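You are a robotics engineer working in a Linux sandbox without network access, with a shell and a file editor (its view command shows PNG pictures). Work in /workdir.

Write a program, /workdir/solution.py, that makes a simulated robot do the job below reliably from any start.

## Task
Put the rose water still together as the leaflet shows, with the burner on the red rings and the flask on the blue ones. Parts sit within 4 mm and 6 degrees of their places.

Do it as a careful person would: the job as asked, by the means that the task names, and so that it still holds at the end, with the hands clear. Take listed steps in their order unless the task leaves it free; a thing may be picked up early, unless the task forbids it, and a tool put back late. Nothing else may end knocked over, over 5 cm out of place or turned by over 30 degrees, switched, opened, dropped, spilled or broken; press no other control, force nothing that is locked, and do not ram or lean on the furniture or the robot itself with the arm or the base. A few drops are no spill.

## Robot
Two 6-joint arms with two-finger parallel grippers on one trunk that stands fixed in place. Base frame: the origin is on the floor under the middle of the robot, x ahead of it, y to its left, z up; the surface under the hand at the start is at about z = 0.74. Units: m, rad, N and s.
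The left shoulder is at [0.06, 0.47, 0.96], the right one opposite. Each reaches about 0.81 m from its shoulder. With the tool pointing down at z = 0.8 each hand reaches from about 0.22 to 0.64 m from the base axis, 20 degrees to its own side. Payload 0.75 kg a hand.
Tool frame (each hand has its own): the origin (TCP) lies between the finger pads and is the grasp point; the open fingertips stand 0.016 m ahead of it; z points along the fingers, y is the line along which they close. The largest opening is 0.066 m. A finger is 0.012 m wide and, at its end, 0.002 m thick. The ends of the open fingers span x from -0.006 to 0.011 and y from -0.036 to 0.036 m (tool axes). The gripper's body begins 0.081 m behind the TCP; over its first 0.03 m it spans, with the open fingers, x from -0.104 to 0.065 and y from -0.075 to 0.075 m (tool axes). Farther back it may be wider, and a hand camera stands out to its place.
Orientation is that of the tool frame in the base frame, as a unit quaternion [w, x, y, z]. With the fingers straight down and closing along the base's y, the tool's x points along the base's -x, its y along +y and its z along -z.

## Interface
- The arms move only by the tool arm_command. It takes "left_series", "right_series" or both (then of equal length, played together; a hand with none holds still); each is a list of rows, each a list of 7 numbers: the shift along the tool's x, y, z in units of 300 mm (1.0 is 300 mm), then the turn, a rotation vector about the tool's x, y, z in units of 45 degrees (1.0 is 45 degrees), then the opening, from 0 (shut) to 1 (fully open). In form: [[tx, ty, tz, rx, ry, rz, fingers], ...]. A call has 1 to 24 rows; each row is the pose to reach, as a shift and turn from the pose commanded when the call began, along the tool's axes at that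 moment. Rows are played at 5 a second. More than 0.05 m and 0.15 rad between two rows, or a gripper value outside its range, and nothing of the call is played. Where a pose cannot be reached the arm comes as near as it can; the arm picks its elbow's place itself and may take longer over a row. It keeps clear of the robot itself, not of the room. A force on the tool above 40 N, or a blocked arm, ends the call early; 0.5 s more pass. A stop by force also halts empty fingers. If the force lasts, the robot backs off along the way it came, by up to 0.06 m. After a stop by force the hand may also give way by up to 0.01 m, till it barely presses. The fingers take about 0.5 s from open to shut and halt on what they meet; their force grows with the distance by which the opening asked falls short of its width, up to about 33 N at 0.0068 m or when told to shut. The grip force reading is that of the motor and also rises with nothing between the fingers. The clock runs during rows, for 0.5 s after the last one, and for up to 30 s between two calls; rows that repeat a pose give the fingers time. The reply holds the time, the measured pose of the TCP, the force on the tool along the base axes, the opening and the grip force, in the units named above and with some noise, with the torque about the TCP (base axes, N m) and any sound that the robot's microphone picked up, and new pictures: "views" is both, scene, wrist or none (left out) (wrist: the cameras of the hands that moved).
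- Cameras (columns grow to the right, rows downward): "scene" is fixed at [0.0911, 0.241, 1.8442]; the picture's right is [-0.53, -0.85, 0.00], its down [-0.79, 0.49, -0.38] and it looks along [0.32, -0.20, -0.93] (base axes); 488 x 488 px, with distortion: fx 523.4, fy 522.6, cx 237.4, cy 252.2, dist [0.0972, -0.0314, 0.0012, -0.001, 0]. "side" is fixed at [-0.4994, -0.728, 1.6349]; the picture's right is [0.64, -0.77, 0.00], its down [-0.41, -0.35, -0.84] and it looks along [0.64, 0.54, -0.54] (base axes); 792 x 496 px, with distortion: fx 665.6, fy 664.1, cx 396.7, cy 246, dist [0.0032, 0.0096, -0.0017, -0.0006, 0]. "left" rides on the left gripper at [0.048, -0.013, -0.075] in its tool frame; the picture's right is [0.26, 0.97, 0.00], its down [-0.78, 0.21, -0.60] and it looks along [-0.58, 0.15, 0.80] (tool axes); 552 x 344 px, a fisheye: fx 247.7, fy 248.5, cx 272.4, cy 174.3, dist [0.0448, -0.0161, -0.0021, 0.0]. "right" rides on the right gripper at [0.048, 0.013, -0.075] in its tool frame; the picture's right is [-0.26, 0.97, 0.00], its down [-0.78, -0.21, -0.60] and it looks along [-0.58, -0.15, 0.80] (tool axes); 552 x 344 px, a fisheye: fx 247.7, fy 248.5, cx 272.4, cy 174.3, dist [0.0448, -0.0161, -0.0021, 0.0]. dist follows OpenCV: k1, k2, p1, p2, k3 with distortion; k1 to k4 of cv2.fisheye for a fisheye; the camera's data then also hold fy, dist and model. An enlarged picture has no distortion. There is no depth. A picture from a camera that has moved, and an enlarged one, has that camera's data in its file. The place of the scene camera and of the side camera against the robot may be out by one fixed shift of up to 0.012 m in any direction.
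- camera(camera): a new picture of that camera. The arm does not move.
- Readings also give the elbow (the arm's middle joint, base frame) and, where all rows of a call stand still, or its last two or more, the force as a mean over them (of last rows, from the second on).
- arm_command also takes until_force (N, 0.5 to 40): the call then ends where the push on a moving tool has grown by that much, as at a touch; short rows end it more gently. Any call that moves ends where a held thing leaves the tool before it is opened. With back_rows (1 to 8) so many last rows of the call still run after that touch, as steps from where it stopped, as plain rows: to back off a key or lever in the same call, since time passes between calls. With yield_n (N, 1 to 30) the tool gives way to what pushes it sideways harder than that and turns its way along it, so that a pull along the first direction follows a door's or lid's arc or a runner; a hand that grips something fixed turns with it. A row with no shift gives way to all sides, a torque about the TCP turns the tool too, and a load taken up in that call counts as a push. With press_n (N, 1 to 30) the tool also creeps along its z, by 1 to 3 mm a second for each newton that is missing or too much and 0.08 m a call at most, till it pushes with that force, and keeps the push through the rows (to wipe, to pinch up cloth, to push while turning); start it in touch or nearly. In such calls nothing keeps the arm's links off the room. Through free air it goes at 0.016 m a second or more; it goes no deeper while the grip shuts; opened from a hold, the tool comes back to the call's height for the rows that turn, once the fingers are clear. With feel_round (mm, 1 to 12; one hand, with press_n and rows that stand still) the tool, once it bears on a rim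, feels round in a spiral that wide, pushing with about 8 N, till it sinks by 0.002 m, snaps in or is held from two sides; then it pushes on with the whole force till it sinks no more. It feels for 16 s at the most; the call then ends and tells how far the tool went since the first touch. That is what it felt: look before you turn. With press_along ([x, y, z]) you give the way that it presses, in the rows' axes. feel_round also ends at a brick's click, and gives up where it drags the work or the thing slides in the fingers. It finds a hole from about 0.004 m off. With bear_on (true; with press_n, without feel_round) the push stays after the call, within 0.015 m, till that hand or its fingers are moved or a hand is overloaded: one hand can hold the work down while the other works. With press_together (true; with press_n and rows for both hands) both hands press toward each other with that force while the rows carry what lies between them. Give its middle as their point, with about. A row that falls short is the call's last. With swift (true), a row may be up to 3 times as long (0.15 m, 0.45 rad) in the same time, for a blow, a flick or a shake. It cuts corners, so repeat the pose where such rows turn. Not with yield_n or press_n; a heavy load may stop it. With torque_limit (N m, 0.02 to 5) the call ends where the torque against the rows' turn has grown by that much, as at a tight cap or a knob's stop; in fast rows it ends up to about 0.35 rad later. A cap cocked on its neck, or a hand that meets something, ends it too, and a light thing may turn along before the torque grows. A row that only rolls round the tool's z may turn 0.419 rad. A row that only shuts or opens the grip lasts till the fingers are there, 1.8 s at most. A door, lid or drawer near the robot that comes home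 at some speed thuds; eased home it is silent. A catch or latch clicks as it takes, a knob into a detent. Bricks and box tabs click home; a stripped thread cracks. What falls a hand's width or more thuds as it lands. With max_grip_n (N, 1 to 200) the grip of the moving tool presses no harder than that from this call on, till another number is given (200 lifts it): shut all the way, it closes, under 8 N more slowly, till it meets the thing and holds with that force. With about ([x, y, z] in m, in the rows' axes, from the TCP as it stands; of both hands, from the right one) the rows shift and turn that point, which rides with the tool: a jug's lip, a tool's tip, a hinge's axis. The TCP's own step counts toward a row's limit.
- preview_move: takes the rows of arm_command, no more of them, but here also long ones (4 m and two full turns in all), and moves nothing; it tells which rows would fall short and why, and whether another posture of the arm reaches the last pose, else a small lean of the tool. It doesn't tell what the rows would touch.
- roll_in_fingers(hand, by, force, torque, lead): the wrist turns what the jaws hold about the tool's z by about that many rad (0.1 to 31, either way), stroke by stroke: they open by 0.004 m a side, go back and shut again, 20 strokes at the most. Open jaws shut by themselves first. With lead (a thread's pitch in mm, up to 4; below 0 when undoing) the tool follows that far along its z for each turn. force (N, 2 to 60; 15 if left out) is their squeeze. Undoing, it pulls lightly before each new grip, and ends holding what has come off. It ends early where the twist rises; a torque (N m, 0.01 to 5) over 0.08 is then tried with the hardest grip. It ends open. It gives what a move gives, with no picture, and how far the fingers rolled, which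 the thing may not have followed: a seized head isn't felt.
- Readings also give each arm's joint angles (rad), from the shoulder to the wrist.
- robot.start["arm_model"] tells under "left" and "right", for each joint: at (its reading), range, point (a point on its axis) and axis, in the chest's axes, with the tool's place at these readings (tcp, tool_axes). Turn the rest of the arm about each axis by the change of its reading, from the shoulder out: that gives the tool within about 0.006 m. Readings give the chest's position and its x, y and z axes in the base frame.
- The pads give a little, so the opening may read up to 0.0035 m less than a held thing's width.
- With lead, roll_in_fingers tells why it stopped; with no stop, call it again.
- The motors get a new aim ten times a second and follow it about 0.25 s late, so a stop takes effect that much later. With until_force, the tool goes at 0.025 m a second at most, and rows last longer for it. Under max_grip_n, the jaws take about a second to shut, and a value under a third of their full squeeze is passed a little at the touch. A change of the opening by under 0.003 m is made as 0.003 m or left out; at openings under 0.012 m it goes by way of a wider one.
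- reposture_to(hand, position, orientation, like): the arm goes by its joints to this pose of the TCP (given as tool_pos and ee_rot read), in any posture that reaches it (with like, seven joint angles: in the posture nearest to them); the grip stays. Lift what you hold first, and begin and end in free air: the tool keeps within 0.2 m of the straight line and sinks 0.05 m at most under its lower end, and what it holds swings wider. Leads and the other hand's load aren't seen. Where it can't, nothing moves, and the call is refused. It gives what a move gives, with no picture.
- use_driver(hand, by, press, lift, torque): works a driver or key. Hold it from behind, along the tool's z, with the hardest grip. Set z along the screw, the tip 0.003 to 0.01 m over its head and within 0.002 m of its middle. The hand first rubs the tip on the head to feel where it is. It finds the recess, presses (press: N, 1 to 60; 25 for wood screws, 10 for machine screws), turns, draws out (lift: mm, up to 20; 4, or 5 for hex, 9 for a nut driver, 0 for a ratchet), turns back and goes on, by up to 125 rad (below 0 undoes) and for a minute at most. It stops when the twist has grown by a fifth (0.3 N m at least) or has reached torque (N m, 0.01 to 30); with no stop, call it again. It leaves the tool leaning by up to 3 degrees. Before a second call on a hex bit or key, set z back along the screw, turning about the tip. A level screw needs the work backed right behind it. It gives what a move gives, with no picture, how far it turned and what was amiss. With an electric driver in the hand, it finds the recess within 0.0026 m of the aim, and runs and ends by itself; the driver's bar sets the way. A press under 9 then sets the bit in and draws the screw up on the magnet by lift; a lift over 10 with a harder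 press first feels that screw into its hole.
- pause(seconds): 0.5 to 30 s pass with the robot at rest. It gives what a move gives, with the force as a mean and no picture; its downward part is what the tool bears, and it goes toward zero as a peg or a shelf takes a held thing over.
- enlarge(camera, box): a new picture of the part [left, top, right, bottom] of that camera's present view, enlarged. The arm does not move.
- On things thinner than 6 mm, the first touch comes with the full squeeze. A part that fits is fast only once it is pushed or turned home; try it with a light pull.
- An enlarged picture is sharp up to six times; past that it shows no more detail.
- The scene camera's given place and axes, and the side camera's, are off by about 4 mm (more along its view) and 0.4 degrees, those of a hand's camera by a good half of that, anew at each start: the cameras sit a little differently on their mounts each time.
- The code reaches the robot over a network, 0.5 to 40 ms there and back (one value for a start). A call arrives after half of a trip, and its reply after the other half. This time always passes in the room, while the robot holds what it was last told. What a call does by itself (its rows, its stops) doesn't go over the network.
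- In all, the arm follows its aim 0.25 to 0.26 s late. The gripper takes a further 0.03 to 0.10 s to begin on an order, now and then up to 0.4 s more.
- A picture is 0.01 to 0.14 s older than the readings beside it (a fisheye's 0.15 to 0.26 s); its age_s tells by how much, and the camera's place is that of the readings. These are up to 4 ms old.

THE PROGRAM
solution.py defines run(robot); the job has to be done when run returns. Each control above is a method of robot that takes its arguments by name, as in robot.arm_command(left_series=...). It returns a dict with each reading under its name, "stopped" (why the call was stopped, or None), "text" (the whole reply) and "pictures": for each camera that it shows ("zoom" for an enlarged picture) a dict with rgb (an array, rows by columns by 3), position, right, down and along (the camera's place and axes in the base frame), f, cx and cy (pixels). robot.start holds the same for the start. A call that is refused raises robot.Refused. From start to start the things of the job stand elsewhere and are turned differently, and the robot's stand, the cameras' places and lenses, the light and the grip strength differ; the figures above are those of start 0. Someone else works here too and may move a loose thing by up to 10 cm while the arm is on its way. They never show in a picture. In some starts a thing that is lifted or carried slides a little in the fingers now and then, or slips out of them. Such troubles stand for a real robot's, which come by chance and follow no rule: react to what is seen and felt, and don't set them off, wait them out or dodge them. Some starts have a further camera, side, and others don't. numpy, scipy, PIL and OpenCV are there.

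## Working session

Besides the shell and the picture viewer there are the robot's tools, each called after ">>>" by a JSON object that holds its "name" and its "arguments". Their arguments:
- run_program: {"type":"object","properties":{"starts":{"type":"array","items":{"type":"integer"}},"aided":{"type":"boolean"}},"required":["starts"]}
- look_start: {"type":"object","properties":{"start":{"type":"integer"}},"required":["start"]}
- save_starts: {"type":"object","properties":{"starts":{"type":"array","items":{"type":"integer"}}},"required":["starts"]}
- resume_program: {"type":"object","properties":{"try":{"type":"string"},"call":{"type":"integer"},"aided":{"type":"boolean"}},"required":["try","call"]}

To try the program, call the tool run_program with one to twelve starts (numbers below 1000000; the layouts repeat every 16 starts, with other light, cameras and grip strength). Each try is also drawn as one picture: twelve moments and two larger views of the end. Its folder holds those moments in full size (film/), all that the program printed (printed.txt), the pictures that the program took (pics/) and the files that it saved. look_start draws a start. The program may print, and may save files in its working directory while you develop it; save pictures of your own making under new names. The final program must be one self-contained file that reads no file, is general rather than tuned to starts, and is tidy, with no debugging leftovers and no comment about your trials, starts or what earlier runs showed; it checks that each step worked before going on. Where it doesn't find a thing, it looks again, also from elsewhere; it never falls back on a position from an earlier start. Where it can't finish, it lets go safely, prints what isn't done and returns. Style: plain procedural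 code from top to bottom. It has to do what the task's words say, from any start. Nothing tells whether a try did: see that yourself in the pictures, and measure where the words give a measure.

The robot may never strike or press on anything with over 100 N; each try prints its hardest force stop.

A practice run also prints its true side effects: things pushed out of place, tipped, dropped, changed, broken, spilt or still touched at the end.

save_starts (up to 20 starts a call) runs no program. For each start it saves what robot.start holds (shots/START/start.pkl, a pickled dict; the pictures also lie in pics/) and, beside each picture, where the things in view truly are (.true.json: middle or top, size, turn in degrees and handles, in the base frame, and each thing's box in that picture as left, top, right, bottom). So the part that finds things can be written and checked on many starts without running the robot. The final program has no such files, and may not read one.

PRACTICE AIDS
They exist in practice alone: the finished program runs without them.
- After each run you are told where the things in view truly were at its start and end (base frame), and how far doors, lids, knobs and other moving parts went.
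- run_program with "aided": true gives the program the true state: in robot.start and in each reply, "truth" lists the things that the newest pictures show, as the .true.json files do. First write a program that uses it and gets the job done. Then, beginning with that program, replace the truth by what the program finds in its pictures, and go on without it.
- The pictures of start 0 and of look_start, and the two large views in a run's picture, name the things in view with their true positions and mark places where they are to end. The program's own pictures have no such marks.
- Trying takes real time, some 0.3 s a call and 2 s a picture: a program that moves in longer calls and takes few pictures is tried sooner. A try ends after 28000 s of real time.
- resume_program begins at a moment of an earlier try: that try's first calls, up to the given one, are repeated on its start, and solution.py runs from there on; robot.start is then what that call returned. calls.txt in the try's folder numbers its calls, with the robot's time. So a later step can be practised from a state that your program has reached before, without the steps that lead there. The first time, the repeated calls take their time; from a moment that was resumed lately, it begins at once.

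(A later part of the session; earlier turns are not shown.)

```bash
cd /workdir && wc -l src/*.py dev/*.py && cat src/00_head.py src/10_solid.py src/15_dist.py
```

```text
    97 src/00_head.py
   135 src/10_solid.py
    22 src/15_dist.py
    53 src/20_tables.py
    57 src/21_shapes.py
    50 src/22_job.py
    67 src/25_arm.py
   131 src/27_world.py
   197 src/30_vision.py
    79 src/35_space.py
   111 src/40_motion.py
    74 src/45_look.py
   106 src/60_plan.py
   107 src/70_work.py
    15 dev/aided.py
   101 dev/ba.py
    32 dev/ba0.py
    18 dev/ba1.py
    21 dev/baf.py
    21 dev/e1.py
    19 dev/e2.py
    13 dev/e3.py
    18 dev/e4.py
    43 dev/e5.py
    38 dev/e6.py
    17 dev/e7.py
    43 dev/hooks.py
    81 dev/kin0.py
     7 dev/lg.py
    32 dev/t1.py
     6 dev/t10.py
    17 dev/t11.py
    34 dev/t12.py
     4 dev/t13.py
    15 dev/t2.py
    24 dev/t3.py
    23 dev/t4.py
    14 dev/t5.py
     9 dev/t6.py
    15 dev/t7.py
    24 dev/t8.py
     8 dev/t9.py
    52 dev/vz.py
  2050 total
"""Puts the rose water still together in the order of its leaflet.

Every part has a shape model.  The models' edges are fitted to the pictures, and one Kalman
filter keeps the poses of the parts, the cameras and the hands.  Each part is then picked,
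lined up over its seat by sight, set down and checked before the next one is begun.
Lengths are in metres, except in the shape tables, which are in millimetres.
"""
import functools

import cv2
import numpy as np
from scipy.spatial import ConvexHull
from scipy.spatial.transform import Rotation

MM = 0.001
DEG = np.pi / 180
UP = np.array([0.0, 0.0, 1.0])
TABLE = 0.74
HANDS = ("left", "right")


# ---------------------------------------------------------------- poses (4 x 4 matrices)

def norm(v):
    return np.sqrt(np.sum(np.square(v), axis=-1))


def unit(v):
    return v / np.maximum(norm(v), 1e-12)[..., None]


def turn(vector):
    return cv2.Rodrigues(np.asarray(vector, float))[0]


def turn_vector(rotation):
    return Rotation.from_matrix(rotation).as_rotvec()


def about(axis, angle):
    """Rotation matrices about the x (0), y (1) or z (2) axis, for one angle or many."""
    i, j = (axis + 1) % 3, (axis + 2) % 3
    out = np.zeros(np.shape(angle) + (3, 3))
    out[..., axis, axis] = 1
    out[..., i, i] = out[..., j, j] = np.cos(angle)
    out[..., j, i] = np.sin(angle)
    out[..., i, j] = -out[..., j, i]
    return out


def angle_between(a, b):
    return np.arccos(np.clip(np.sum(a * b, axis=-1), -1, 1))


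def swing(a, b):
    """The shortest rotation that takes the direction a to the direction b."""
    return turn(unit(np.cross(a, b) + [1e-10, 0, 0]) * angle_between(a, b))


def wrap(angle):
    return (angle + np.pi) % (2 * np.pi) - np.pi


def pose(position=(0, 0, 0), rotation=np.eye(3)):
    many = np.broadcast_shapes(np.shape(position)[:-1], np.shape(rotation)[:-2])
    out = np.zeros(many + (4, 4))
    out[..., :3, :3], out[..., :3, 3], out[..., 3, 3] = rotation, position, 1
    return out


def inverse(t):
    back = np.swapaxes(t[..., :3, :3], -1, -2)
    return pose(-(back @ t[..., :3, 3:])[..., 0], back)


def apply(t, points):
    moved = points @ np.swapaxes(t[..., :3, :3], -1, -2)
    return moved + (t[..., None, :3, 3] if np.ndim(points) > 1 else t[..., :3, 3])


def shifted(t, shift):
    return pose(t[..., :3, 3] + shift, t[..., :3, :3])


def nudged(t, step):
    return pose(t[:3, 3] + step[:3], turn(step[3:]) @ t[:3, :3])


def difference(a, b):
    """The step for which nudged(b, step) is a."""
    return np.r_[a[:3, 3] - b[:3, 3], turn_vector(a[:3, :3] @ b[:3, :3].T)]


def heading(v):
    return np.arctan2(v[..., 1], v[..., 0])


# ---------------------------------------------------------------- solids and their edges
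# A cone row is: foot (3), axis (3), length, foot radius, head radius, faces outward.
# A crease row is: point (3), tangent (3), the normals of its two faces (6), length, convex.

def lathe(profile, at=(0, 0, 0)):
    """A solid of revolution; the profile (radius, height) runs out, up, in and down."""
    points, at = np.array(profile, float) * MM, np.array(at) * MM
    steps = np.roll(points, -1, axis=0) - points
    normals = unit(np.c_[steps[:, 1], -steps[:, 0]])
    cones, creases = [], []
    for i, ((r, z), (dr, dz)) in enumerate(zip(points, steps)):
        if r > 0 or dr > 0:
            axis = UP if dz >= 0 else -UP
            cones.append([*(at + z * UP), *axis, max(abs(dz), 1e-5), r, r + dr, dz > 1e-4])
        if r > 0:
            count = int(16 + 1700 * r)
            angles = (np.arange(count) + 0.37 * i) * 2 * np.pi / count
            out = np.c_[np.cos(angles), np.sin(angles), np.zeros(count)]
            faces = [out * n[0] + UP * n[1] for n in (normals[i - 1], normals[i])]
            facts = [2 * np.pi * r / count, normals[i - 1] @ steps[i] < 0]
            creases.append(np.hstack([at + r * out + z * UP, np.cross(UP, out), *faces,
                                      np.tile(facts, (count, 1))]))
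    return {"cones": cones, "creases": creases, "lathes": [(at, points)]}


def tube(path, radius):
    path, r = np.array(path, float) * MM, radius * MM
    cones = [[*a, *unit(b - a), norm(b - a), r, r, 1] for a, b in zip(path, path[1:])]
    return {"cones": cones, "rods": cones}


def block(corners, spacing=8):
    """The convex hull of some corners."""
    hull = ConvexHull(np.array(corners, float) * MM)
    creases = []
    for i, neighbours in enumerate(hull.neighbors):
        for k, j in enumerate(neighbours):
            first, second = hull.equations[[i, j], :3]
            if j > i and first @ second < 0.999:
                a, b = hull.points[np.delete(hull.simplices[i], k)]
                count = int(norm(b - a) / (spacing * MM)) + 1
                along = (np.arange(count)[:, None] + 0.5) / count
                facts = np.r_[unit(b - a), first, second, norm(b - a) / count, 1]
                creases.append(np.hstack([a + along * (b - a), np.tile(facts, (count, 1))]))
    return {"creases": creases, "blocks": [np.unique(hull.equations.round(7), axis=0)]}


def box(xs, ys, zs):
    return block([(x, y, z) for x in xs for y in ys for z in zs])


def solid(*pieces):
    out = {key: [item for piece in pieces for item in piece.get(key, [])]
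           for key in ("cones", "rods", "creases", "lathes", "blocks")}
    out["cones"], out["rods"] = (np.reshape(out[key], (-1, 10)) for key in ("cones", "rods"))
    out["creases"] = np.vstack(out["creases"] + [np.zeros((0, 14))])
    points = [out["creases"][:, :3]]
    for cone in out["cones"][out["cones"][:, 9] > 0]:
        angles = np.linspace(0, 2 * np.pi, int(6 + 700 * cone[7]), endpoint=False)
        ring = about(2, angles)[:, :, 0] @ swing(UP, cone[3:6]).T
        points += [cone[:3] + part * cone[6] * cone[3:6] + ring * np.interp(part, (0, 1), cone[7:9])
                   for part in np.linspace(0, 1, int(cone[6] / (9 * MM)) + 2)]
    points = np.vstack(points)
    out["hull"] = points[ConvexHull(points).vertices]
    out["skin"] = points[np.unique(np.round(points / (9 * MM)), axis=0, return_index=True)[1]]
    out["middle"] = (points.min(axis=0) + points.max(axis=0)) / 2
    out["radius"] = norm(points - out["middle"]).max()
    return out


def hides(shape, points, eye):
    """Which of the points the solid hides from the eye (all in the solid's frame)."""
    hidden = np.zeros(len(points), bool)
    rays = eye - points
    along = np.clip(np.sum((shape["middle"] - points) * rays, axis=1) / norm(rays) ** 2, 0, 1)
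    near = np.flatnonzero(norm(points + along[:, None] * rays - shape["middle"]) < shape["radius"])
    if not len(near):
        return hidden
    points, rays, cones = points[near], rays[near], shape["cones"]
    if len(cones):
        foot, axis, length = cones[:, :3], cones[:, 3:6], cones[:, 6]
        slope = (cones[:, 8] - cones[:, 7]) / length
        z, dz = points @ axis.T - np.sum(foot * axis, axis=1), rays @ axis.T
        r, dr = cones[:, 7] + slope * z, slope * dz
        a = np.sum(rays * rays, axis=1)[:, None] - dz * dz - dr * dr + 1e-18
        b = np.sum(points * rays, axis=1)[:, None] - rays @ foot.T - z * dz - r * dr
        c = (np.sum(points * points, axis=1)[:, None] - 2 * points @ foot.T
             + np.sum(foot * foot, axis=1) - z * z - r * r)
        i, j = np.nonzero(b * b > a * c)
        a, b, c, z, dz = (m[i, j] for m in (a, b, c, z, dz))
        for sign in (-1, 1):
            t = (sign * np.sqrt(b * b - a * c) - b) / a
            height = z + t * dz
            hidden[near[i[(t > 0) & (t < 1) & (height >= 0) & (height <= length[j])]]] = True
    for planes in shape["blocks"]:
        rate = rays @ planes[:, :3].T + 1e-15
        t = -(points @ planes[:, :3].T + planes[:, 3]) / rate
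        enters = np.where(rate < 0, t, 0).max(axis=1, initial=0)
        hidden[near] |= enters < np.where(rate > 0, t, 1).min(axis=1, initial=1)
    return hidden


def edges(shape, eye):
    """Points, tangents and weights of the solid's edges that an eye in its frame can see."""
    rows = shape["creases"]
    first, second = rows[:, 6:9], rows[:, 9:12]
    front = [np.sum(n * (eye - rows[:, :3]), axis=1) > 0 for n in (first, second)]
    sharpness = np.clip(1.6 * (0.85 - np.sum(first * second, axis=1)), 0, 0.6)
    weight = np.where(front[0] & front[1], sharpness, (front[0] != front[1]) * rows[:, 13])
    keep = (weight > 0.1) & (rows[:, 12] > 0)
    found = [(rows[keep, :3], rows[keep, 3:6], unit(first[keep] + second[keep]),
              weight[keep] * np.minimum(rows[keep, 12], 3 * MM))]

    cones = shape["cones"][shape["cones"][:, 9] > 0]
    foot, axis, length, radius = cones[:, :3], cones[:, 3:6], cones[:, 6:7], cones[:, 7:8]
    flare = cones[:, 8:9] - radius
    height = np.sum((eye - foot) * axis, axis=1, keepdims=True)
    toward = eye - foot - height * axis
    cosine = (radius + height * flare / length) / np.maximum(norm(toward), 1e-9)[:, None]
    slant = np.hypot(length, flare)[:, 0]
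    counts = np.ceil(slant / (2.5 * MM)).astype(int) * (np.abs(cosine[:, 0]) < 1)
    i = np.repeat(np.arange(len(cones)), counts)
    part = ((np.arange(len(i)) - (np.cumsum(counts) - counts)[i] + 0.5) / counts[i])[:, None]
    toward = unit(toward[i])
    across = np.cross(axis[i], toward) * np.sqrt(1 - cosine[i] ** 2)
    for out in (toward * cosine[i] + across, toward * cosine[i] - across):
        line = axis[i] * length[i] + out * flare[i]
        found.append((foot[i] + out * radius[i] + part * line, unit(line),
                      unit(out * length[i] - axis[i] * flare[i]), slant[i] / counts[i]))

    points, tangents, normals, weights = (np.concatenate(column) for column in zip(*found))
    seen = ~hides(shape, points + 0.12 * MM * normals, eye)
    return points[seen], tangents[seen], weights[seen] / (2.5 * MM)


def distance(shape, points):
    """How far the points (in the solid's frame) lie outside the solid."""
    out = np.ones(len(points))
    for at, profile in shape["lathes"]:
        r = norm(points[:, :2] - at[:2])[:, None] - profile[:, 0]
        z = (points[:, 2] - at[2])[:, None] - profile[:, 1]
        dr, dz = (np.roll(profile, -1, axis=0) - profile).T
        part = np.clip((r * dr + z * dz) / (dr * dr + dz * dz), 0, 1)
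        gap = np.sqrt(np.min((r - part * dr) ** 2 + (z - part * dz) ** 2, axis=1))
        inside = np.sum(((z < 0) != (z < dz)) & ((r * dz < z * dr) == (dz > 0)), axis=1) % 2
        out = np.minimum(out, np.where(inside, -gap, gap))
    rods = shape["rods"]
    if len(rods):
        along = points @ rods[:, 3:6].T - np.sum(rods[:, :3] * rods[:, 3:6], axis=1)
        square = (norm(points)[:, None] ** 2 - 2 * points @ rods[:, :3].T + norm(rods[:, :3]) ** 2
                  - along ** 2 + (along - np.clip(along, 0, rods[:, 6])) ** 2)
        out = np.minimum(out, np.min(np.sqrt(np.abs(square)) - rods[:, 7], axis=1))
    for planes in shape["blocks"]:
        out = np.minimum(out, np.max(points @ planes[:, :3].T + planes[:, 3], axis=1))
    return out
```

```bash
cd /workdir && cat src/20_tables.py src/21_shapes.py src/22_job.py
```

```text
# ---------------------------------------------------------------- shapes (millimetres)

PROFILES = {
    "burner": [(0, 0), (22.1, 0), (23.8, 1.8), (23.8, 20.3), (23, 22), (9.9, 27.2), (9.9, 34.1),
               (7.5, 34.1), (7.2, 33.8), (7.2, 16.4), (0, 16.4)],
    "wick": [(0, 0), (4.2, 0), (6, 1.5), (6, 12.1), (10, 12.1), (10, 14.8), (6.9, 14.8),
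             (6.9, 23.8), (2.9, 23.8), (2.9, 29.3), (2, 31.2), (0, 31.2)],
    "stove": [(39.5, 0), (41.9, 0), (41.9, 65.7), (39.5, 65.7)],
    "boiler": [(0, 0), (33.6, 0), (37.2, 2.4), (37.2, 7.2), (43.7, 7.2), (49.5, 18.9),
               (50.2, 24.3), (46.4, 35.3), (42.1, 39.9), (27.9, 48.1), (27.9, 64.3), (26.6, 64.3),
               (25.7, 61.7), (25.7, 45.7), (44.6, 24.5), (33.7, 3.3), (0, 3.3)],
    "column": [(21.5, 0), (23.7, 0), (23.7, 9), (27.8, 9), (27.8, 52.9), (26.6, 52.9),
               (25.5, 50.4), (25.5, 11.7), (21.5, 11.7)],
    "basket": [(0, 0), (24.2, 0), (24.2, 28.1), (23.4, 28.1), (23.4, 22.2), (2.9, 22.2), (2.9, 43),
               (6.3, 43), (6.3, 52.4), (6, 53.5), (0, 53.5)],
    "dome": [(0, 0), (23.7, 0), (23.7, 8.7), (27.8, 8.7), (29.7, 16.7), (27.8, 25), (26.2, 27.9),
             (8.4, 43.9), (8.4, 57.8), (6.5, 57.8), (4.4, 54.2), (4.4, 42.2), (0, 42.2)],
    "flask": [(0, 0), (17.6, 0), (19.7, 1.3), (19.7, 30.8), (8.8, 39.3), (8.8, 50.2), (7.1, 50.2),
              (6.2, 49.1), (6.2, 35.2), (0, 35.2)],
    "funnel": [(3.3, 0), (4.8, 0), (4.8, 12.2), (9.2, 12.2), (9.2, 14.3), (19, 26), (19, 33.9),
               (17.7, 33.9), (17.7, 26.6), (3.3, 13.1)],
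    "tripod foot": [(37.5, 0), (43, 0), (43, 4.8), (37.5, 4.8)],
    "tripod": [(31, 82.3), (43, 82.3), (43, 89.9), (33, 89.9), (31, 88.1)],
    "bucket": [(4.7, 0), (27.9, 0), (27.9, 6.6), (36.8, 6.6), (36.8, 67), (37.7, 69.8),
               (37.7, 70.1), (35.2, 70.1), (35.2, 7.7), (7.4, 7.7), (4.7, 5.7)],
    "coil foot": [(0, 0), (2.3, 0), (3.7, 1.3), (3.7, 16.3), (12.5, 16.3), (12.5, 20.6),
                  (0, 20.6)],
    "coil": [(0, 79.7), (3.8, 79.7), (8, 83.1), (8, 102.2), (7.5, 102.2), (4.7, 98.9), (4.7, 86.9),
             (0, 86.9)],
    "thermometer": [(0, 0), (1.1, 0), (2.4, 1.7), (2.4, 16.4), (14.7, 16.4), (14.7, 27.9),
                    (0, 27.9)],
    "pipe": [(0, 36.9), (4.4, 36.9), (4.4, 46.2), (7.3, 46.2), (7.3, 49.7), (6.7, 49.7),
             (6.7, 85.9), (4.5, 85.9), (2.9, 82.2), (2.9, 68.7), (0, 68.7)],
    "pipe foot": [(0, 0), (4.2, 0), (4.2, 8.7), (7.3, 8.7), (7.3, 12.3), (0, 12.3)],
    "red inner": [(25.7, 16), (27.7, 16), (27.7, 21), (25.7, 21)],
    "red outer": [(42.9, 16), (46.7, 16), (46.7, 21), (42.9, 21)],
    "blue inner": [(21.8, 16), (23.9, 16), (23.9, 20.6), (21.8, 20.6)],
    "blue outer": [(44.9, 16), (47.3, 16), (47.3, 21.3), (44.9, 21.3)],
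}
# The coil's helix: radius, the tube's radius, first and last angle (degrees), first and last height.
HELIX = (28.1, 3.1, -19.1, 1823, 26.3, 71.6)
# The pipe's bent tube: (x, z) of its corners.
NECK = [(-67.2, 56.5), (-21.5, 76), (54, 57), (63.7, 48.6), (67.1, 38.6), (67.1, 12)]
MISC = (4.8, 40.1, 2.4, 23.8, 76.9, 138, 148, 67)
# The boards' wooden sockets: x, y, bore, radius, height.
SOCKETS = {
    "boiler board": [(15.4, -112.4, 6.4, 10.9, 23.6)],
    "cooler board": [(-26.4, -101.3, 6.7, 10.5, 25), (57, -101.7, 2.9, 8.9, 25.5),
                     (9.7, -6.3, 4.7, 13, 28.7), (-110.6, 111.3, 5.6, 8.8, 63.5),
                     (22.8, 111, 4.9, 8.8, 25.6)],
}
# A finger's blade, as slices (z, least x, most x, inner y, outer y) in the tool's axes.
BLADE = [(16, -1.9, 8.3, 0.1, 0.2), (-30, -17.2, 17.2, 3.8, 21.2)]


def turned(name, x=0):
    return lathe(PROFILES[name], (x, 0, 0))


def rounded(piece):
    """A block that takes up room but has no sharp edges to look for."""
    return {**piece, "creases": [rows * (np.arange(14) != 12) for rows in piece["creases"]]}


def finger(side):
    def part(slices):
        return block([(x, side * y, z) for z, low, high, *ys in slices
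                      for x in (low, high) for y in ys], 2)
    blade = part(BLADE)
    blade["creases"] = [rows[rows[:, 2] > -24 * MM] for rows in blade["creases"]]
    return solid(blade, rounded(part([BLADE[1], (-80, -39, 24, 8, 30)])),
                 rounded(part([(-42, 0, 24, 6, 27), (-50, 0, 28, 7, 28), (-80, 0, 28, 8, 30)])))


def shapes():
    out = {name: solid(turned(name)) for name in (
        "burner", "wick", "stove", "boiler", "column", "basket", "dome", "flask", "funnel",
        "bucket", "thermometer")}
    legs = [(MISC[1] * np.cos(a), MISC[1] * np.sin(a)) for a in np.array([90, 210, 330]) * DEG]
    out["tripod"] = solid(turned("tripod"), turned("tripod foot"),
                          *[tube([(x, y, 4), (x, y, 84)], MISC[2]) for x, y in legs])
    radius, thickness, first, last, low, high = HELIX
    helix = [(radius * np.cos(a * DEG), radius * np.sin(a * DEG), z)
             for a, z in np.linspace((first, low), (last, high), 83)]
    out["coil"] = solid(turned("coil"), turned("coil foot"),
                        tube([(0, 0, MISC[3]), *helix, (0, 0, MISC[4])], thickness))
    out["pipe"] = solid(turned("pipe", -MISC[7]), turned("pipe foot", MISC[7]),
                        tube([(x, 0, z) for x, z in NECK], MISC[0]))
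    out["base"] = solid(rounded(box((-133, 123), (-62, 62), (0, 16))),
                        turned("red inner", -MISC[7]), turned("red outer", -MISC[7]),
                        turned("blue inner", MISC[7]), turned("blue outer", MISC[7]))
    for name, sockets in SOCKETS.items():
        out[name] = solid(rounded(box((-140, 140), (-150, 150), (0, 9.5))),
                          box((-MISC[5], MISC[5]), (-MISC[6], MISC[6]), (8, 10)),
                          *[lathe([(bore, 10), (r, 10), (r, top), (bore, top)], (x, y, 0))
                            for x, y, bore, r, top in sockets])
    out["leaflet"] = solid(block([(x, y, z) for x in (-210, 210)
                                  for y, z in ((-96, 0), (96, 0), (0, 265))]))
    for hand in HANDS:
        out[hand] = solid(box((-38, 28), (-75, 75), (-105, -80)), box((-35, 35), (-40, 40), (-235, -105)),
                          box((-117, -38), (-24, 24), (-140, -92)))
        out[f"{hand} link 1"] = solid(box((-30, 85), (-45, 45), (0, 330)))
        out[f"{hand} link 2"] = solid(box((-28, 28), (-42, 42), (0, 320)))
        out.update({f"{hand} finger {side}": finger(side) for side in (-1, 1)})
    return out


SHAPES = shapes()


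# ---------------------------------------------------------------- the job (millimetres)

# The leaflet's steps: the part, what it sits on, its place there (x, z), how far above that place
# it is clear of everything, and how far above it the tight fit begins.
STEPS = {
    "burner": ("base", -67, 16, 5, 5),
    "wick": ("burner", 0, 22, 12, 12),
    "stove": ("base", -67, 16, 54, 5),
    "boiler": ("stove", 0, 58.5, 8, 8),
    "column": ("boiler", 0, 55.3, 9, 9),
    "basket": ("column", 0, 11.7, 41, 41),
    "dome": ("column", 0, 44.2, 22, 9),
    "flask": ("base", 67, 16, 5, 5),
    "funnel": ("flask", 0, 38, 12, 12),
    "tripod": ("base", 67, 16, 73, 5),
    "bucket": ("tripod", 0, 83.3, 7, 7),
    "coil": ("bucket", 0, -8, 78, 16),
    "pipe": ("dome", 67, 12, 9, 9),
    "thermometer": ("pipe", -67, 69.5, 16, 16),
}
# How many ways round a part may sit; those not named are round.
WAYS_ROUND = {"tripod": 3, "pipe": 1, "base": 1}

# Where each thing can be held: height on its axis, distance from the axis (0: across the part,
# else by its wall), width, how far the fingertips reach past that place, and a penalty.
GRIPS = {
    "burner": [(15, 0, 48, 6, 0), (32, 0, 20, 3.5, 2)],
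    "wick": [(21, 0, 14, 4, 0), (6, 0, 12, 4, 2)],
    "stove": [(56, 40.7, 3, 9, 0), (10, 40.7, 3, 9, 1)],
    "boiler": [(59, 0, 56, 6, 0), (59, 26.8, 3, 6, 3)],
    "column": [(41, 0, 56, 8, 0), (28, 0, 56, 8, 0.5), (44, 26.7, 3, 8, 3)],
    "basket": [(48, 0, 13, 5, 0), (16, 0, 48, 7, 1)],
    "dome": [(52, 0, 17, 6, 0), (17, 0, 59, 6, 3)],
    "flask": [(24, 0, 40, 7, 0), (46, 0, 18, 5, 0.3)],
    "funnel": [(30, 0, 38, 4, 0), (6, 0, 10, 4, 2)],
    "tripod": [(86, 37, 12, 5, 0), (2.5, 40.2, 6, 4, 2)],
    "bucket": [(60, 36, 3, 9, 0)],
    "coil": [(94, 0, 16, 7, 0)],
    "pipe": [(0, 0, 10, 6, 0), (-18, 0, 10, 6, 0.5), (18, 0, 10, 6, 1)],
    "thermometer": [(22, 0, 30, 4.5, 0)],
    "base": [(20.5, 0, 46, 2, 0)],
}
# The pipe is held across the long straight stretch of its tube.
GRIP_AXES = {"pipe": pose((4 * MM, 0, 69.6 * MM), about(1, 104 * DEG))}


class Trouble(Exception):
    """A step did not go as planned."""
```

```bash
cd /workdir && cat src/25_arm.py src/27_world.py src/30_vision.py
```

```text
# ---------------------------------------------------------------- the arms' geometry
# Joint angles are kept as six numbers, with the left arm's turned to the right arm's sense.

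SHOULDER = {"left": np.array([0.06, 0.47, 0.96]), "right": np.array([0.06, -0.47, 0.96])}
SENSE = {"left": np.array([-1, 1, 1, -1, 1, -1]), "right": np.ones(6)}
UPPER_ARM, UPPER_ARM_BEND, FOREARM, HAND_LENGTH = 0.30585, 0.19595, 0.3, 0.1997
JOINT_AXES = (2, 1, 1, 2, 1, 2)
JOINT_LOW = np.array([-2.2, -0.75, 0.45, -2.8, 0.25, -2.9])
JOINT_HIGH = np.array([2.2, 1.13, 2.75, 2.8, 2.1, 2.9])
WIDEST = 0.066


def link_places(hand):
    """Where each link, and last the tool, sits in the link before it."""
    return [SHOULDER[hand], 0 * UP, about(1, UPPER_ARM_BEND) @ UP * UPPER_ARM, FOREARM * UP,
            0 * UP, 0 * UP, HAND_LENGTH * UP]


def chain(links, turns):
    """The poses of the six links and the tool, after turning the joints."""
    out = [np.eye(4)]
    for j, axis in enumerate(JOINT_AXES):
        out.append(out[-1] @ links[j] @ pose(rotation=about(axis, turns[..., j])))
    return out[1:] + [out[-1] @ links[6]]


def tool_at(hand, q):
    """The tool's pose as the robot itself reckons it."""
    return chain([pose(place) for place in link_places(hand)], q)[6]


def jacobian(links, point):
    return np.array([np.r_[np.cross(t[:3, axis], point - t[:3, 3]), t[:3, axis]]
                     for t, axis in zip(links, JOINT_AXES)]).T


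def joints_for(hand, t):
    """The inverse of tool_at; the arm comes out stretched where a pose is too far."""
    wrist = t[..., :3, 3] - HAND_LENGTH * t[..., :3, 2] - SHOULDER[hand]
    far = np.clip(norm(wrist), 0.05, UPPER_ARM + FOREARM - 1e-5)
    waist = heading(wrist)
    shoulder = (np.arctan2(norm(wrist[..., :2]), wrist[..., 2]) - UPPER_ARM_BEND
                - np.arccos((UPPER_ARM ** 2 + far ** 2 - FOREARM ** 2) / (2 * UPPER_ARM * far)))
    elbow = (np.pi + UPPER_ARM_BEND
             - np.arccos((UPPER_ARM ** 2 + FOREARM ** 2 - far ** 2) / (2 * UPPER_ARM * FOREARM)))
    m = about(1, -shoulder - elbow) @ about(2, -waist) @ t[..., :3, :3]
    return np.stack([waist, shoulder, elbow, np.arctan2(m[..., 1, 2], m[..., 0, 2]),
                     np.arccos(np.clip(m[..., 2, 2], -1, 1)),
                     np.arctan2(m[..., 2, 1], -m[..., 2, 0])], axis=-1)


def hand_balls(opening):
    """Balls (x, y, z, radius in the tool's frame) that fill the fingers and the gripper."""
    balls = []
    for z, low, high, inset, r, count in (
            (15, -2.5, 9, 0, 1, 4), (11, -4, 10, 0, 1.8, 4), (5, -6, 11, 0, 3, 3),
            (-3, -9, 12, 0.5, 4.7, 3), (-14, -14, 14, 2, 6.2, 3), (-26, -19, 16, 3.5, 8, 3),
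            (-40, -24, 20, 5, 10, 3), (-56, -31, 27, 7, 11, 3), (-70, -31, 27, 7, 11, 3)):
        balls += [(x, side * (opening / 2 / MM + inset + r), z, r)
                  for x in np.linspace(low + r, high - r, count) for side in (-1, 1)]
    balls += [(x, y, -92, 21) for x in (-21, 11) for y in (-60, -30, 0, 30, 60)]
    balls += [(x, y, -86, 17) for x in (32, 52) for y in (-13, 13)]
    balls += [(-88, 0, -116, 36), (-50, 0, -120, 24), (-8, 0, -125, 38), (0, 0, -160, 38),
              (0, 0, -200, 45)]
    return np.array(balls) * MM


# ---------------------------------------------------------------- what is known of the room
# world["pose"][name] is a frame's pose in world["parent"][name] (None: the robot's base).
# world["cov"] is the joint covariance of all frames, six numbers (shift, turn) for each.
# The arms' links are frames too, so every picture from a hand also calibrates its arm.

LINK_SPREADS = np.array([(8, 3, 2, 3, 3, 14), (0.5, 0, 0, 0, 11, 0), (0, 0, 0.5, 0, 11, 0),
                         (0, 0, 0.5, 0, 0, 38), (0, 0, 0, 0, 38, 0), (0, 0, 0.5, 2, 2, 38),
                         (0.7, 0.7, 0.7, 3.5, 3.5, 3.5)]) / 1000


def set_frame(world, name, t, spread=(0, 0), parent=None):
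    """Enters a frame anew; spread is (shift, turn), or six standard deviations."""
    if name not in world["slot"]:
        world["slot"][name] = len(world["cov"]) + np.arange(6)
        world["cov"] = np.pad(world["cov"], (0, 6))
    slot = world["slot"][name]
    world["pose"][name], world["parent"][name] = t, parent
    world["cov"][slot, :] = world["cov"][:, slot] = 0
    loosen(world, name, spread)


def loosen(world, name, spread, pivot=None):
    """Allows that a frame has shifted, and turned about a pivot (a thing: about its middle)."""
    t, ways = world["pose"][name], np.diag(np.repeat(spread, 6 // len(spread)).astype(float))
    if name in STEPS and not len(SHAPES[name]["rods"]):
        ways[3:, 3:] -= np.outer(ways[3:, 3:] @ t[:3, 2], t[:3, 2])
    if name in STEPS:
        pivot = apply(t, SHAPES[name]["middle"]) if pivot is None else pivot
        ways[3:, :3] = np.cross(ways[3:, 3:], t[:3, 3] - pivot)
    world["cov"][np.ix_(world["slot"][name], world["slot"][name])] += ways.T @ ways


def lineage(world, name):
    return [name] + lineage(world, world["parent"][name]) if name else []


def where(world, name):
    return where(world, world["parent"][name]) @ world["pose"][name] if name else np.eye(4)


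def middle(world, name):
    return apply(where(world, name), SHAPES[name]["middle"])


def attach(world, name, parent, spread):
    set_frame(world, name, inverse(where(world, parent)) @ where(world, name), spread, parent)


def snapshot(world):
    return {key: world[key].copy() for key in ("pose", "parent", "slot", "cov")}


def things(world, *without):
    """The names of what is known to stand on the table."""
    return [name for name in world["pose"] if name in SHAPES and name not in without
            and not lineage(world, name)[-1].startswith(HANDS)]


def held_by(world, hand):
    return next((name for name in STEPS if world["parent"].get(name) == hand), None)


def other(hand):
    return HANDS[hand == "left"]


def link_names(hand):
    return [f"{hand} link {j}" for j in range(6)] + [hand]


def arm_at(world, hand, q):
    """Where the links and the tool truly are at these joint readings."""
    return chain([world["pose"][name] for name in link_names(hand)], q - world[hand]["q"])


def reach(world, hand, t):
    """The joint readings at which the tool truly is at these poses."""
    back = SHOULDER[hand] - world["pose"][f"{hand} link 0"][:3, 3]
    q = goal = joints_for(hand, shifted(t, back))
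    for _ in range(3):
        q = q + wrap(goal - joints_for(hand, shifted(arm_at(world, hand, q)[6], back)))
    return np.where(goal[..., 2:3] > JOINT_LOW[2] - 0.1, q, goal)


def leeway(q):
    """How far (rad) the joints stay inside their easy range."""
    return np.minimum(q - JOINT_LOW, JOINT_HIGH - q).min(axis=-1)


def read_joints(reply, hand):
    """The joint readings, sharpened by the tool's position, which has more digits."""
    q = np.delete(reply[f"{hand}_joint angles"], 2) * SENSE[hand]
    links = chain([pose(place) for place in link_places(hand)], q)
    rates = jacobian(links, links[6][:3, 3])[:3]
    miss = reply[f"{hand}_tool_pos"] - links[6][:3, 3]
    return q + np.linalg.solve(rates.T @ rates + 0.04 * np.eye(6), rates.T @ miss)


def take_reading(world, hand, reply):
    """Turns the arm's frames to a reply's readings; what was local to the old posture fades."""
    arm, q = world[hand], read_joints(reply, hand)
    for name, axis, change in zip(link_names(hand), JOINT_AXES, q - arm["q"]):
        world["pose"][name] = world["pose"][name] @ pose(rotation=about(axis, change))
    kept, slot, home = np.exp(-norm(q - arm["q"])), world["slot"][hand], pose(HAND_LENGTH * UP)
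    world["pose"][hand] = nudged(home, kept * difference(world["pose"][hand], home))
    world["cov"][slot, :] *= kept
    world["cov"][:, slot] *= kept
    loosen(world, hand, LINK_SPREADS[6] * np.sqrt(1 - kept ** 2))
    arm["q"], arm["width"] = q, reply[f"{hand}_gripper_width"]
    for side in (-1, 1):
        set_frame(world, f"{hand} finger {side}", pose((0, side * arm["width"] / 2, 0)), parent=hand)


def new_world(start):
    """The robot and its cameras; each hand's camera is placed by the fingers that it sees."""
    world = {"pose": {}, "parent": {}, "slot": {}, "cov": np.zeros((0, 0)),
             "lenses": start["pictures"]}
    set_frame(world, "scene eye", camera_pose(start["pictures"]["scene"]), (8 * MM, 0.35 * DEG))
    for hand in HANDS:
        q, names = read_joints(start, hand), link_names(hand)
        world[hand] = {"q": np.zeros(6), "aim": q, "opening": WIDEST, "bias": np.zeros((2, 6))}
        for name, place, spread, parent in zip(names, link_places(hand), LINK_SPREADS, [None] + names):
            set_frame(world, name, pose(place), spread, parent)
        take_reading(world, hand, start)
        mount = inverse(where(world, hand)) @ camera_pose(start["pictures"][hand])
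        set_frame(world, hand + " eye", mount, (2 * MM, 0.15 * DEG), hand)
        fit(world, [view_of(start["pictures"][hand], hand)], [hand + " finger -1", hand + " finger 1"])
        loosen(world, hand + " eye", (0.3 * MM, 0))
    return world


# ---------------------------------------------------------------- pictures

def project(lens, points):
    """Pixel coordinates of points given in the camera's frame."""
    xy, depth = points[..., :2], points[..., 2:]
    if lens.get("model") == "fisheye":
        angle = np.arctan2(norm(xy)[..., None], depth)
        xy = unit(xy) * angle * np.polyval([*lens["dist"][::-1], 1], np.minimum(angle, 1.5) ** 2)
    else:
        xy = xy / np.maximum(depth, 1e-3)
        if lens.get("model"):
            k1, k2, p1, p2, k3 = lens["dist"]
            r2 = np.minimum(norm(xy)[..., None] ** 2, 1.0)
            xy = (xy * (np.polyval([k3, k2, k1, 1], r2) + 2 * (xy @ [p2, p1])[..., None])
                  + r2 * [p2, p1])
    return xy * [lens["f"], lens.get("fy", lens["f"])] + [lens["cx"] - 0.5, lens["cy"] - 0.5]


def camera_pose(picture):
    return pose(picture["position"], Rotation.from_matrix(
        np.column_stack([picture[key] for key in ("right", "down", "along")])).as_matrix())


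def view_of(picture, camera):
    """A picture made ready for fitting; dark tones are stretched so that their edges count."""
    tone = cv2.GaussianBlur(np.sqrt(np.float32(picture["rgb"]) + 12), (0, 0), 0.7)
    grain = np.median(norm(tone[::4, 2::4] - tone[::4, :-2:4])) / 2
    return {**picture, "eye": camera + " eye", "tone": tone, "faint": max(0.1, 3 * float(grain))}


def edge_maps(view, level):
    """How clearly an edge runs at each of eight slopes, in a picture halved level times."""
    maps = view.setdefault("maps", [])
    if not maps:
        gx, gy = (cv2.Sobel(view["tone"], -1, dx, 1 - dx, scale=1 / 8) for dx in (1, 0))
        xx, xy, yy = (cv2.GaussianBlur(cv2.transform(m, np.ones((1, 3))), (0, 0), 0.7)
                      for m in (gx * gx, gx * gy, gy * gy))
        size = np.hypot(xx - yy, 2 * xy) + 1e-9
        clear = size / (xx + yy + (2 * view["faint"]) ** 2)
        angles = np.arange(8) * np.pi / 4
        agree = cv2.transform(cv2.merge([(xx - yy) / size, 2 * xy / size]),
                              np.c_[np.cos(angles), np.sin(angles)])
        maps.append(clear[..., None] * (np.square(np.square(np.maximum(agree, 0))) - 3 / 16))
    while len(maps) <= level:
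        maps.append(cv2.pyrDown(cv2.dilate(maps[-1], np.ones((3, 3)))))
    return maps[level]


def outline(world, view, name, margin=-3):
    """The edges of a thing in a view: room points, pixels, normals, weights and pixel rates."""
    eye, t = where(world, view["eye"]), where(world, name)
    points, tangents, weights = edges(SHAPES[name], apply(inverse(t), eye[:3, 3]))
    points, tangents = apply(t, points), tangents @ t[:3, :3].T
    local = apply(inverse(eye), points)
    pixels = project(view, local)
    size = np.array(view["rgb"].shape[1::-1])
    keep = np.all((pixels > -margin) & (pixels < size - 1 + margin), axis=1)
    keep &= (local[:, 2] > 0.5 * norm(local)) & (local[:, 2] > 0.02)
    lifted = points + unit(eye[:3, 3] - points) * 1.5 * MM
    for other in world["pose"]:
        if other in SHAPES and other != name and keep.any():
            back = inverse(where(world, other))
            keep[keep] = ~hides(SHAPES[other], apply(back, lifted[keep]), apply(back, eye[:3, 3]))
    points, tangents, local, pixels = points[keep], tangents[keep], local[keep], pixels[keep]
    rates = np.stack([project(view, local + 1e-6 * row) - pixels for row in eye[:3, :3]], 2) / 1e-6
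    along = (rates @ tangents[..., None])[..., 0]
    shown = np.minimum(1, norm(along) * norm(local) / view["f"])
    return {"view": view, "name": name, "points": points, "pixels": pixels, "rates": rates,
            "normals": unit(along)[:, ::-1] * [1, -1], "weights": weights[keep] * shown}


def pixel_rates(world, line):
    """How the pixels of an outline move with each of the filter's numbers."""
    out = np.zeros((len(line["points"]), 2, len(world["cov"])))
    for sign, start in ((1, line["name"]), (-1, line["view"]["eye"])):
        for name in lineage(world, start):
            axes = where(world, world["parent"][name])[:3, :3]
            lever = line["points"] - where(world, name)[:3, 3]
            both = [line["rates"] @ axes, np.cross(lever[:, None], line["rates"]) @ axes]
            out[:, :, world["slot"][name]] += sign * np.concatenate(both, axis=2)
    return out


def crossings(line, reach):
    """The picture's edges along each normal of an outline: their offsets and strengths."""
    steps = np.arange(-reach - 2, reach + 3)
    normals = line["normals"][:, None]
    colours = 0
    for aside in (-2, -1, 0, 1, 2):
        at = line["pixels"][:, None] + steps[:, None] * normals + aside * normals[..., ::-1] * [1, -1]
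        colours += cv2.remap(line["view"]["tone"], np.float32(at), None, cv2.INTER_LINEAR,
                             borderMode=cv2.BORDER_REPLICATE) / 5
    slope = norm(colours[:, 2:] - colours[:, :-2]) / 2 + 1e-6
    before, here, after = slope[:, :-2], slope[:, 1:-1], slope[:, 2:]
    peak = (here > before) & (here >= after)
    offsets = steps[2:-2] + peak * (after - before) / np.maximum(4 * here - 2 * (before + after), 1e-6)
    strength = here ** 2 / (here ** 2 + line["view"]["faint"] ** 2)
    return offsets, peak * strength * np.sqrt(here / cv2.dilate(here, np.ones((1, 7))))


def agreement(line):
    """For each point of an outline, how well an edge of the picture lies on it (0 to 1)."""
    if not len(line["points"]):
        return np.zeros(0)
    offsets, strength = crossings(line, 3)
    return np.max(strength * np.exp(-0.5 * offsets ** 2), axis=1)


def covariance_root(world):
    free = np.diag(world["cov"]) > 0
    values, vectors = np.linalg.eigh(world["cov"][free][:, free])
    keep = values > 1e-13
    return np.eye(len(free))[:, free] @ (vectors[:, keep] * np.sqrt(values[keep]))


def correct(world, before, step):
    for name, t in before.items():
        world["pose"][name] = nudged(t, step[world["slot"][name]])


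def outlines(world, views, names, margin=-3):
    lines = [outline(world, view, name, margin) for view in views for name in names]
    return [line for line in lines if line["weights"].sum() > 3]


def search(world, views, names, root):
    """Tries many corrections that the covariance allows, coarse to fine; gives the best."""
    lines = outlines(world, views, names)
    if not lines:
        return np.zeros(root.shape[1])
    chance = np.random.default_rng(0)
    shares = np.array([np.sqrt(line["weights"].sum()) for line in lines])
    probes = []
    for line, share in zip(lines, shares / shares.sum()):
        marks = (np.arange(int(300 * share) + 1) + 0.5) / (int(300 * share) + 1)
        i = np.searchsorted(np.cumsum(line["weights"]), marks * line["weights"].sum())
        slopes = np.round(heading(line["normals"][i]) * 8 / np.pi).astype(int) % 8
        probes.append((line["view"], line["pixels"][i], slopes, pixel_rates(world, line)[i] @ root))
    rates = np.concatenate([probe[3] for probe in probes])
    gains, ways = np.linalg.eigh(np.tensordot(rates, rates, ((0, 1), (0, 1))) / len(rates))
    ways, gains = ways[:, gains > 0.1], np.sqrt(gains[gains > 0.1])
    best = np.zeros((1, len(gains)))
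    if not len(gains) or gains.max() < 1.2:
        return ways @ best[0]
    top = int(np.clip(np.log2(gains.max() / 3), 0, 4))
    for stage, level in enumerate([top, top] + list(np.repeat(np.arange(top, -1, -1), 2))):
        spread = 1 / np.hypot(1.5, gains / (0.8 * 2 ** level)) if stage else 1.2
        tries = np.repeat(best, (1200 if stage else 5000) // len(best), axis=0)
        tries = np.vstack([best, tries + spread * chance.standard_normal(tries.shape)])
        score = -0.003 * np.sum(tries ** 2, axis=1)
        for view, pixels, slopes, rate in probes:
            maps = edge_maps(view, level)
            at = (np.float32(rate @ ways) @ np.float32(tries.T) + np.float32(pixels[..., None]))
            at = (at / 2 ** int(level) + 0.5).astype(np.int32)
            rows, columns = at[:, 1].clip(0, maps.shape[0] - 1), at[:, 0].clip(0, maps.shape[1] - 1)
            score += maps[rows, columns, slopes[:, None]].sum(axis=0) / len(rates)
        order = np.argsort(-score)[:300]
        spots = tries[order] * gains / 2 ** level
        crowded = np.tril(norm(spots[:, None] - spots) < 1.5, -1).any(axis=1)
        best = tries[order[~crowded][:16]]
    return ways @ best[0]


def fit(world, views, names, wide=True):
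    """Moves the filter's frames until the named things lie on their edges in the views."""
    before, root = dict(world["pose"]), covariance_root(world)
    state = search(world, views, names, root) if wide else np.zeros(root.shape[1])
    information = np.eye(len(state))
    for widths in ((2.5, 2.5, 2, 1.5), (1.5, 1.2, 1, 1), (0.8, 0.8, 0.8)):
        correct(world, before, root @ state)
        lines = outlines(world, views, names)
        if not lines:
            break
        rates = np.vstack([np.sum(pixel_rates(world, line) * line["normals"][..., None], axis=1)
                           for line in lines]) @ root
        offsets, strength = (np.vstack(m) for m in zip(*[crossings(line, 6) for line in lines]))
        offsets = offsets + (rates @ state)[:, None]
        trust = np.concatenate([line["weights"] * min(0.5, 40 / line["weights"].sum())
                                / (0.4 ** 2 + (0.12 * MM * norm(line["rates"][:, 0])) ** 2)
                                for line in lines])
        for width in widths:
            match = strength * np.exp(-0.5 * ((offsets - (rates @ state)[:, None]) / width) ** 2)
            total = match.sum(axis=1) + 1e-12
            weighted = rates.T * (trust * total / (total + 0.15))
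            information = np.eye(len(state)) + weighted @ rates
            state = np.linalg.solve(information, weighted @ (np.sum(match * offsets, axis=1) / total))
    correct(world, before, root @ state)
    world["cov"] = root @ np.linalg.solve(information, root.T)


def match_of(world, views, names):
    """The share of the things' edges that the views confirm, and how much edge is in sight."""
    lines = outlines(world, views, names)
    amount = sum(line["weights"].sum() for line in lines)
    return sum(agreement(line) @ line["weights"] for line in lines) / max(amount, 1), amount
```

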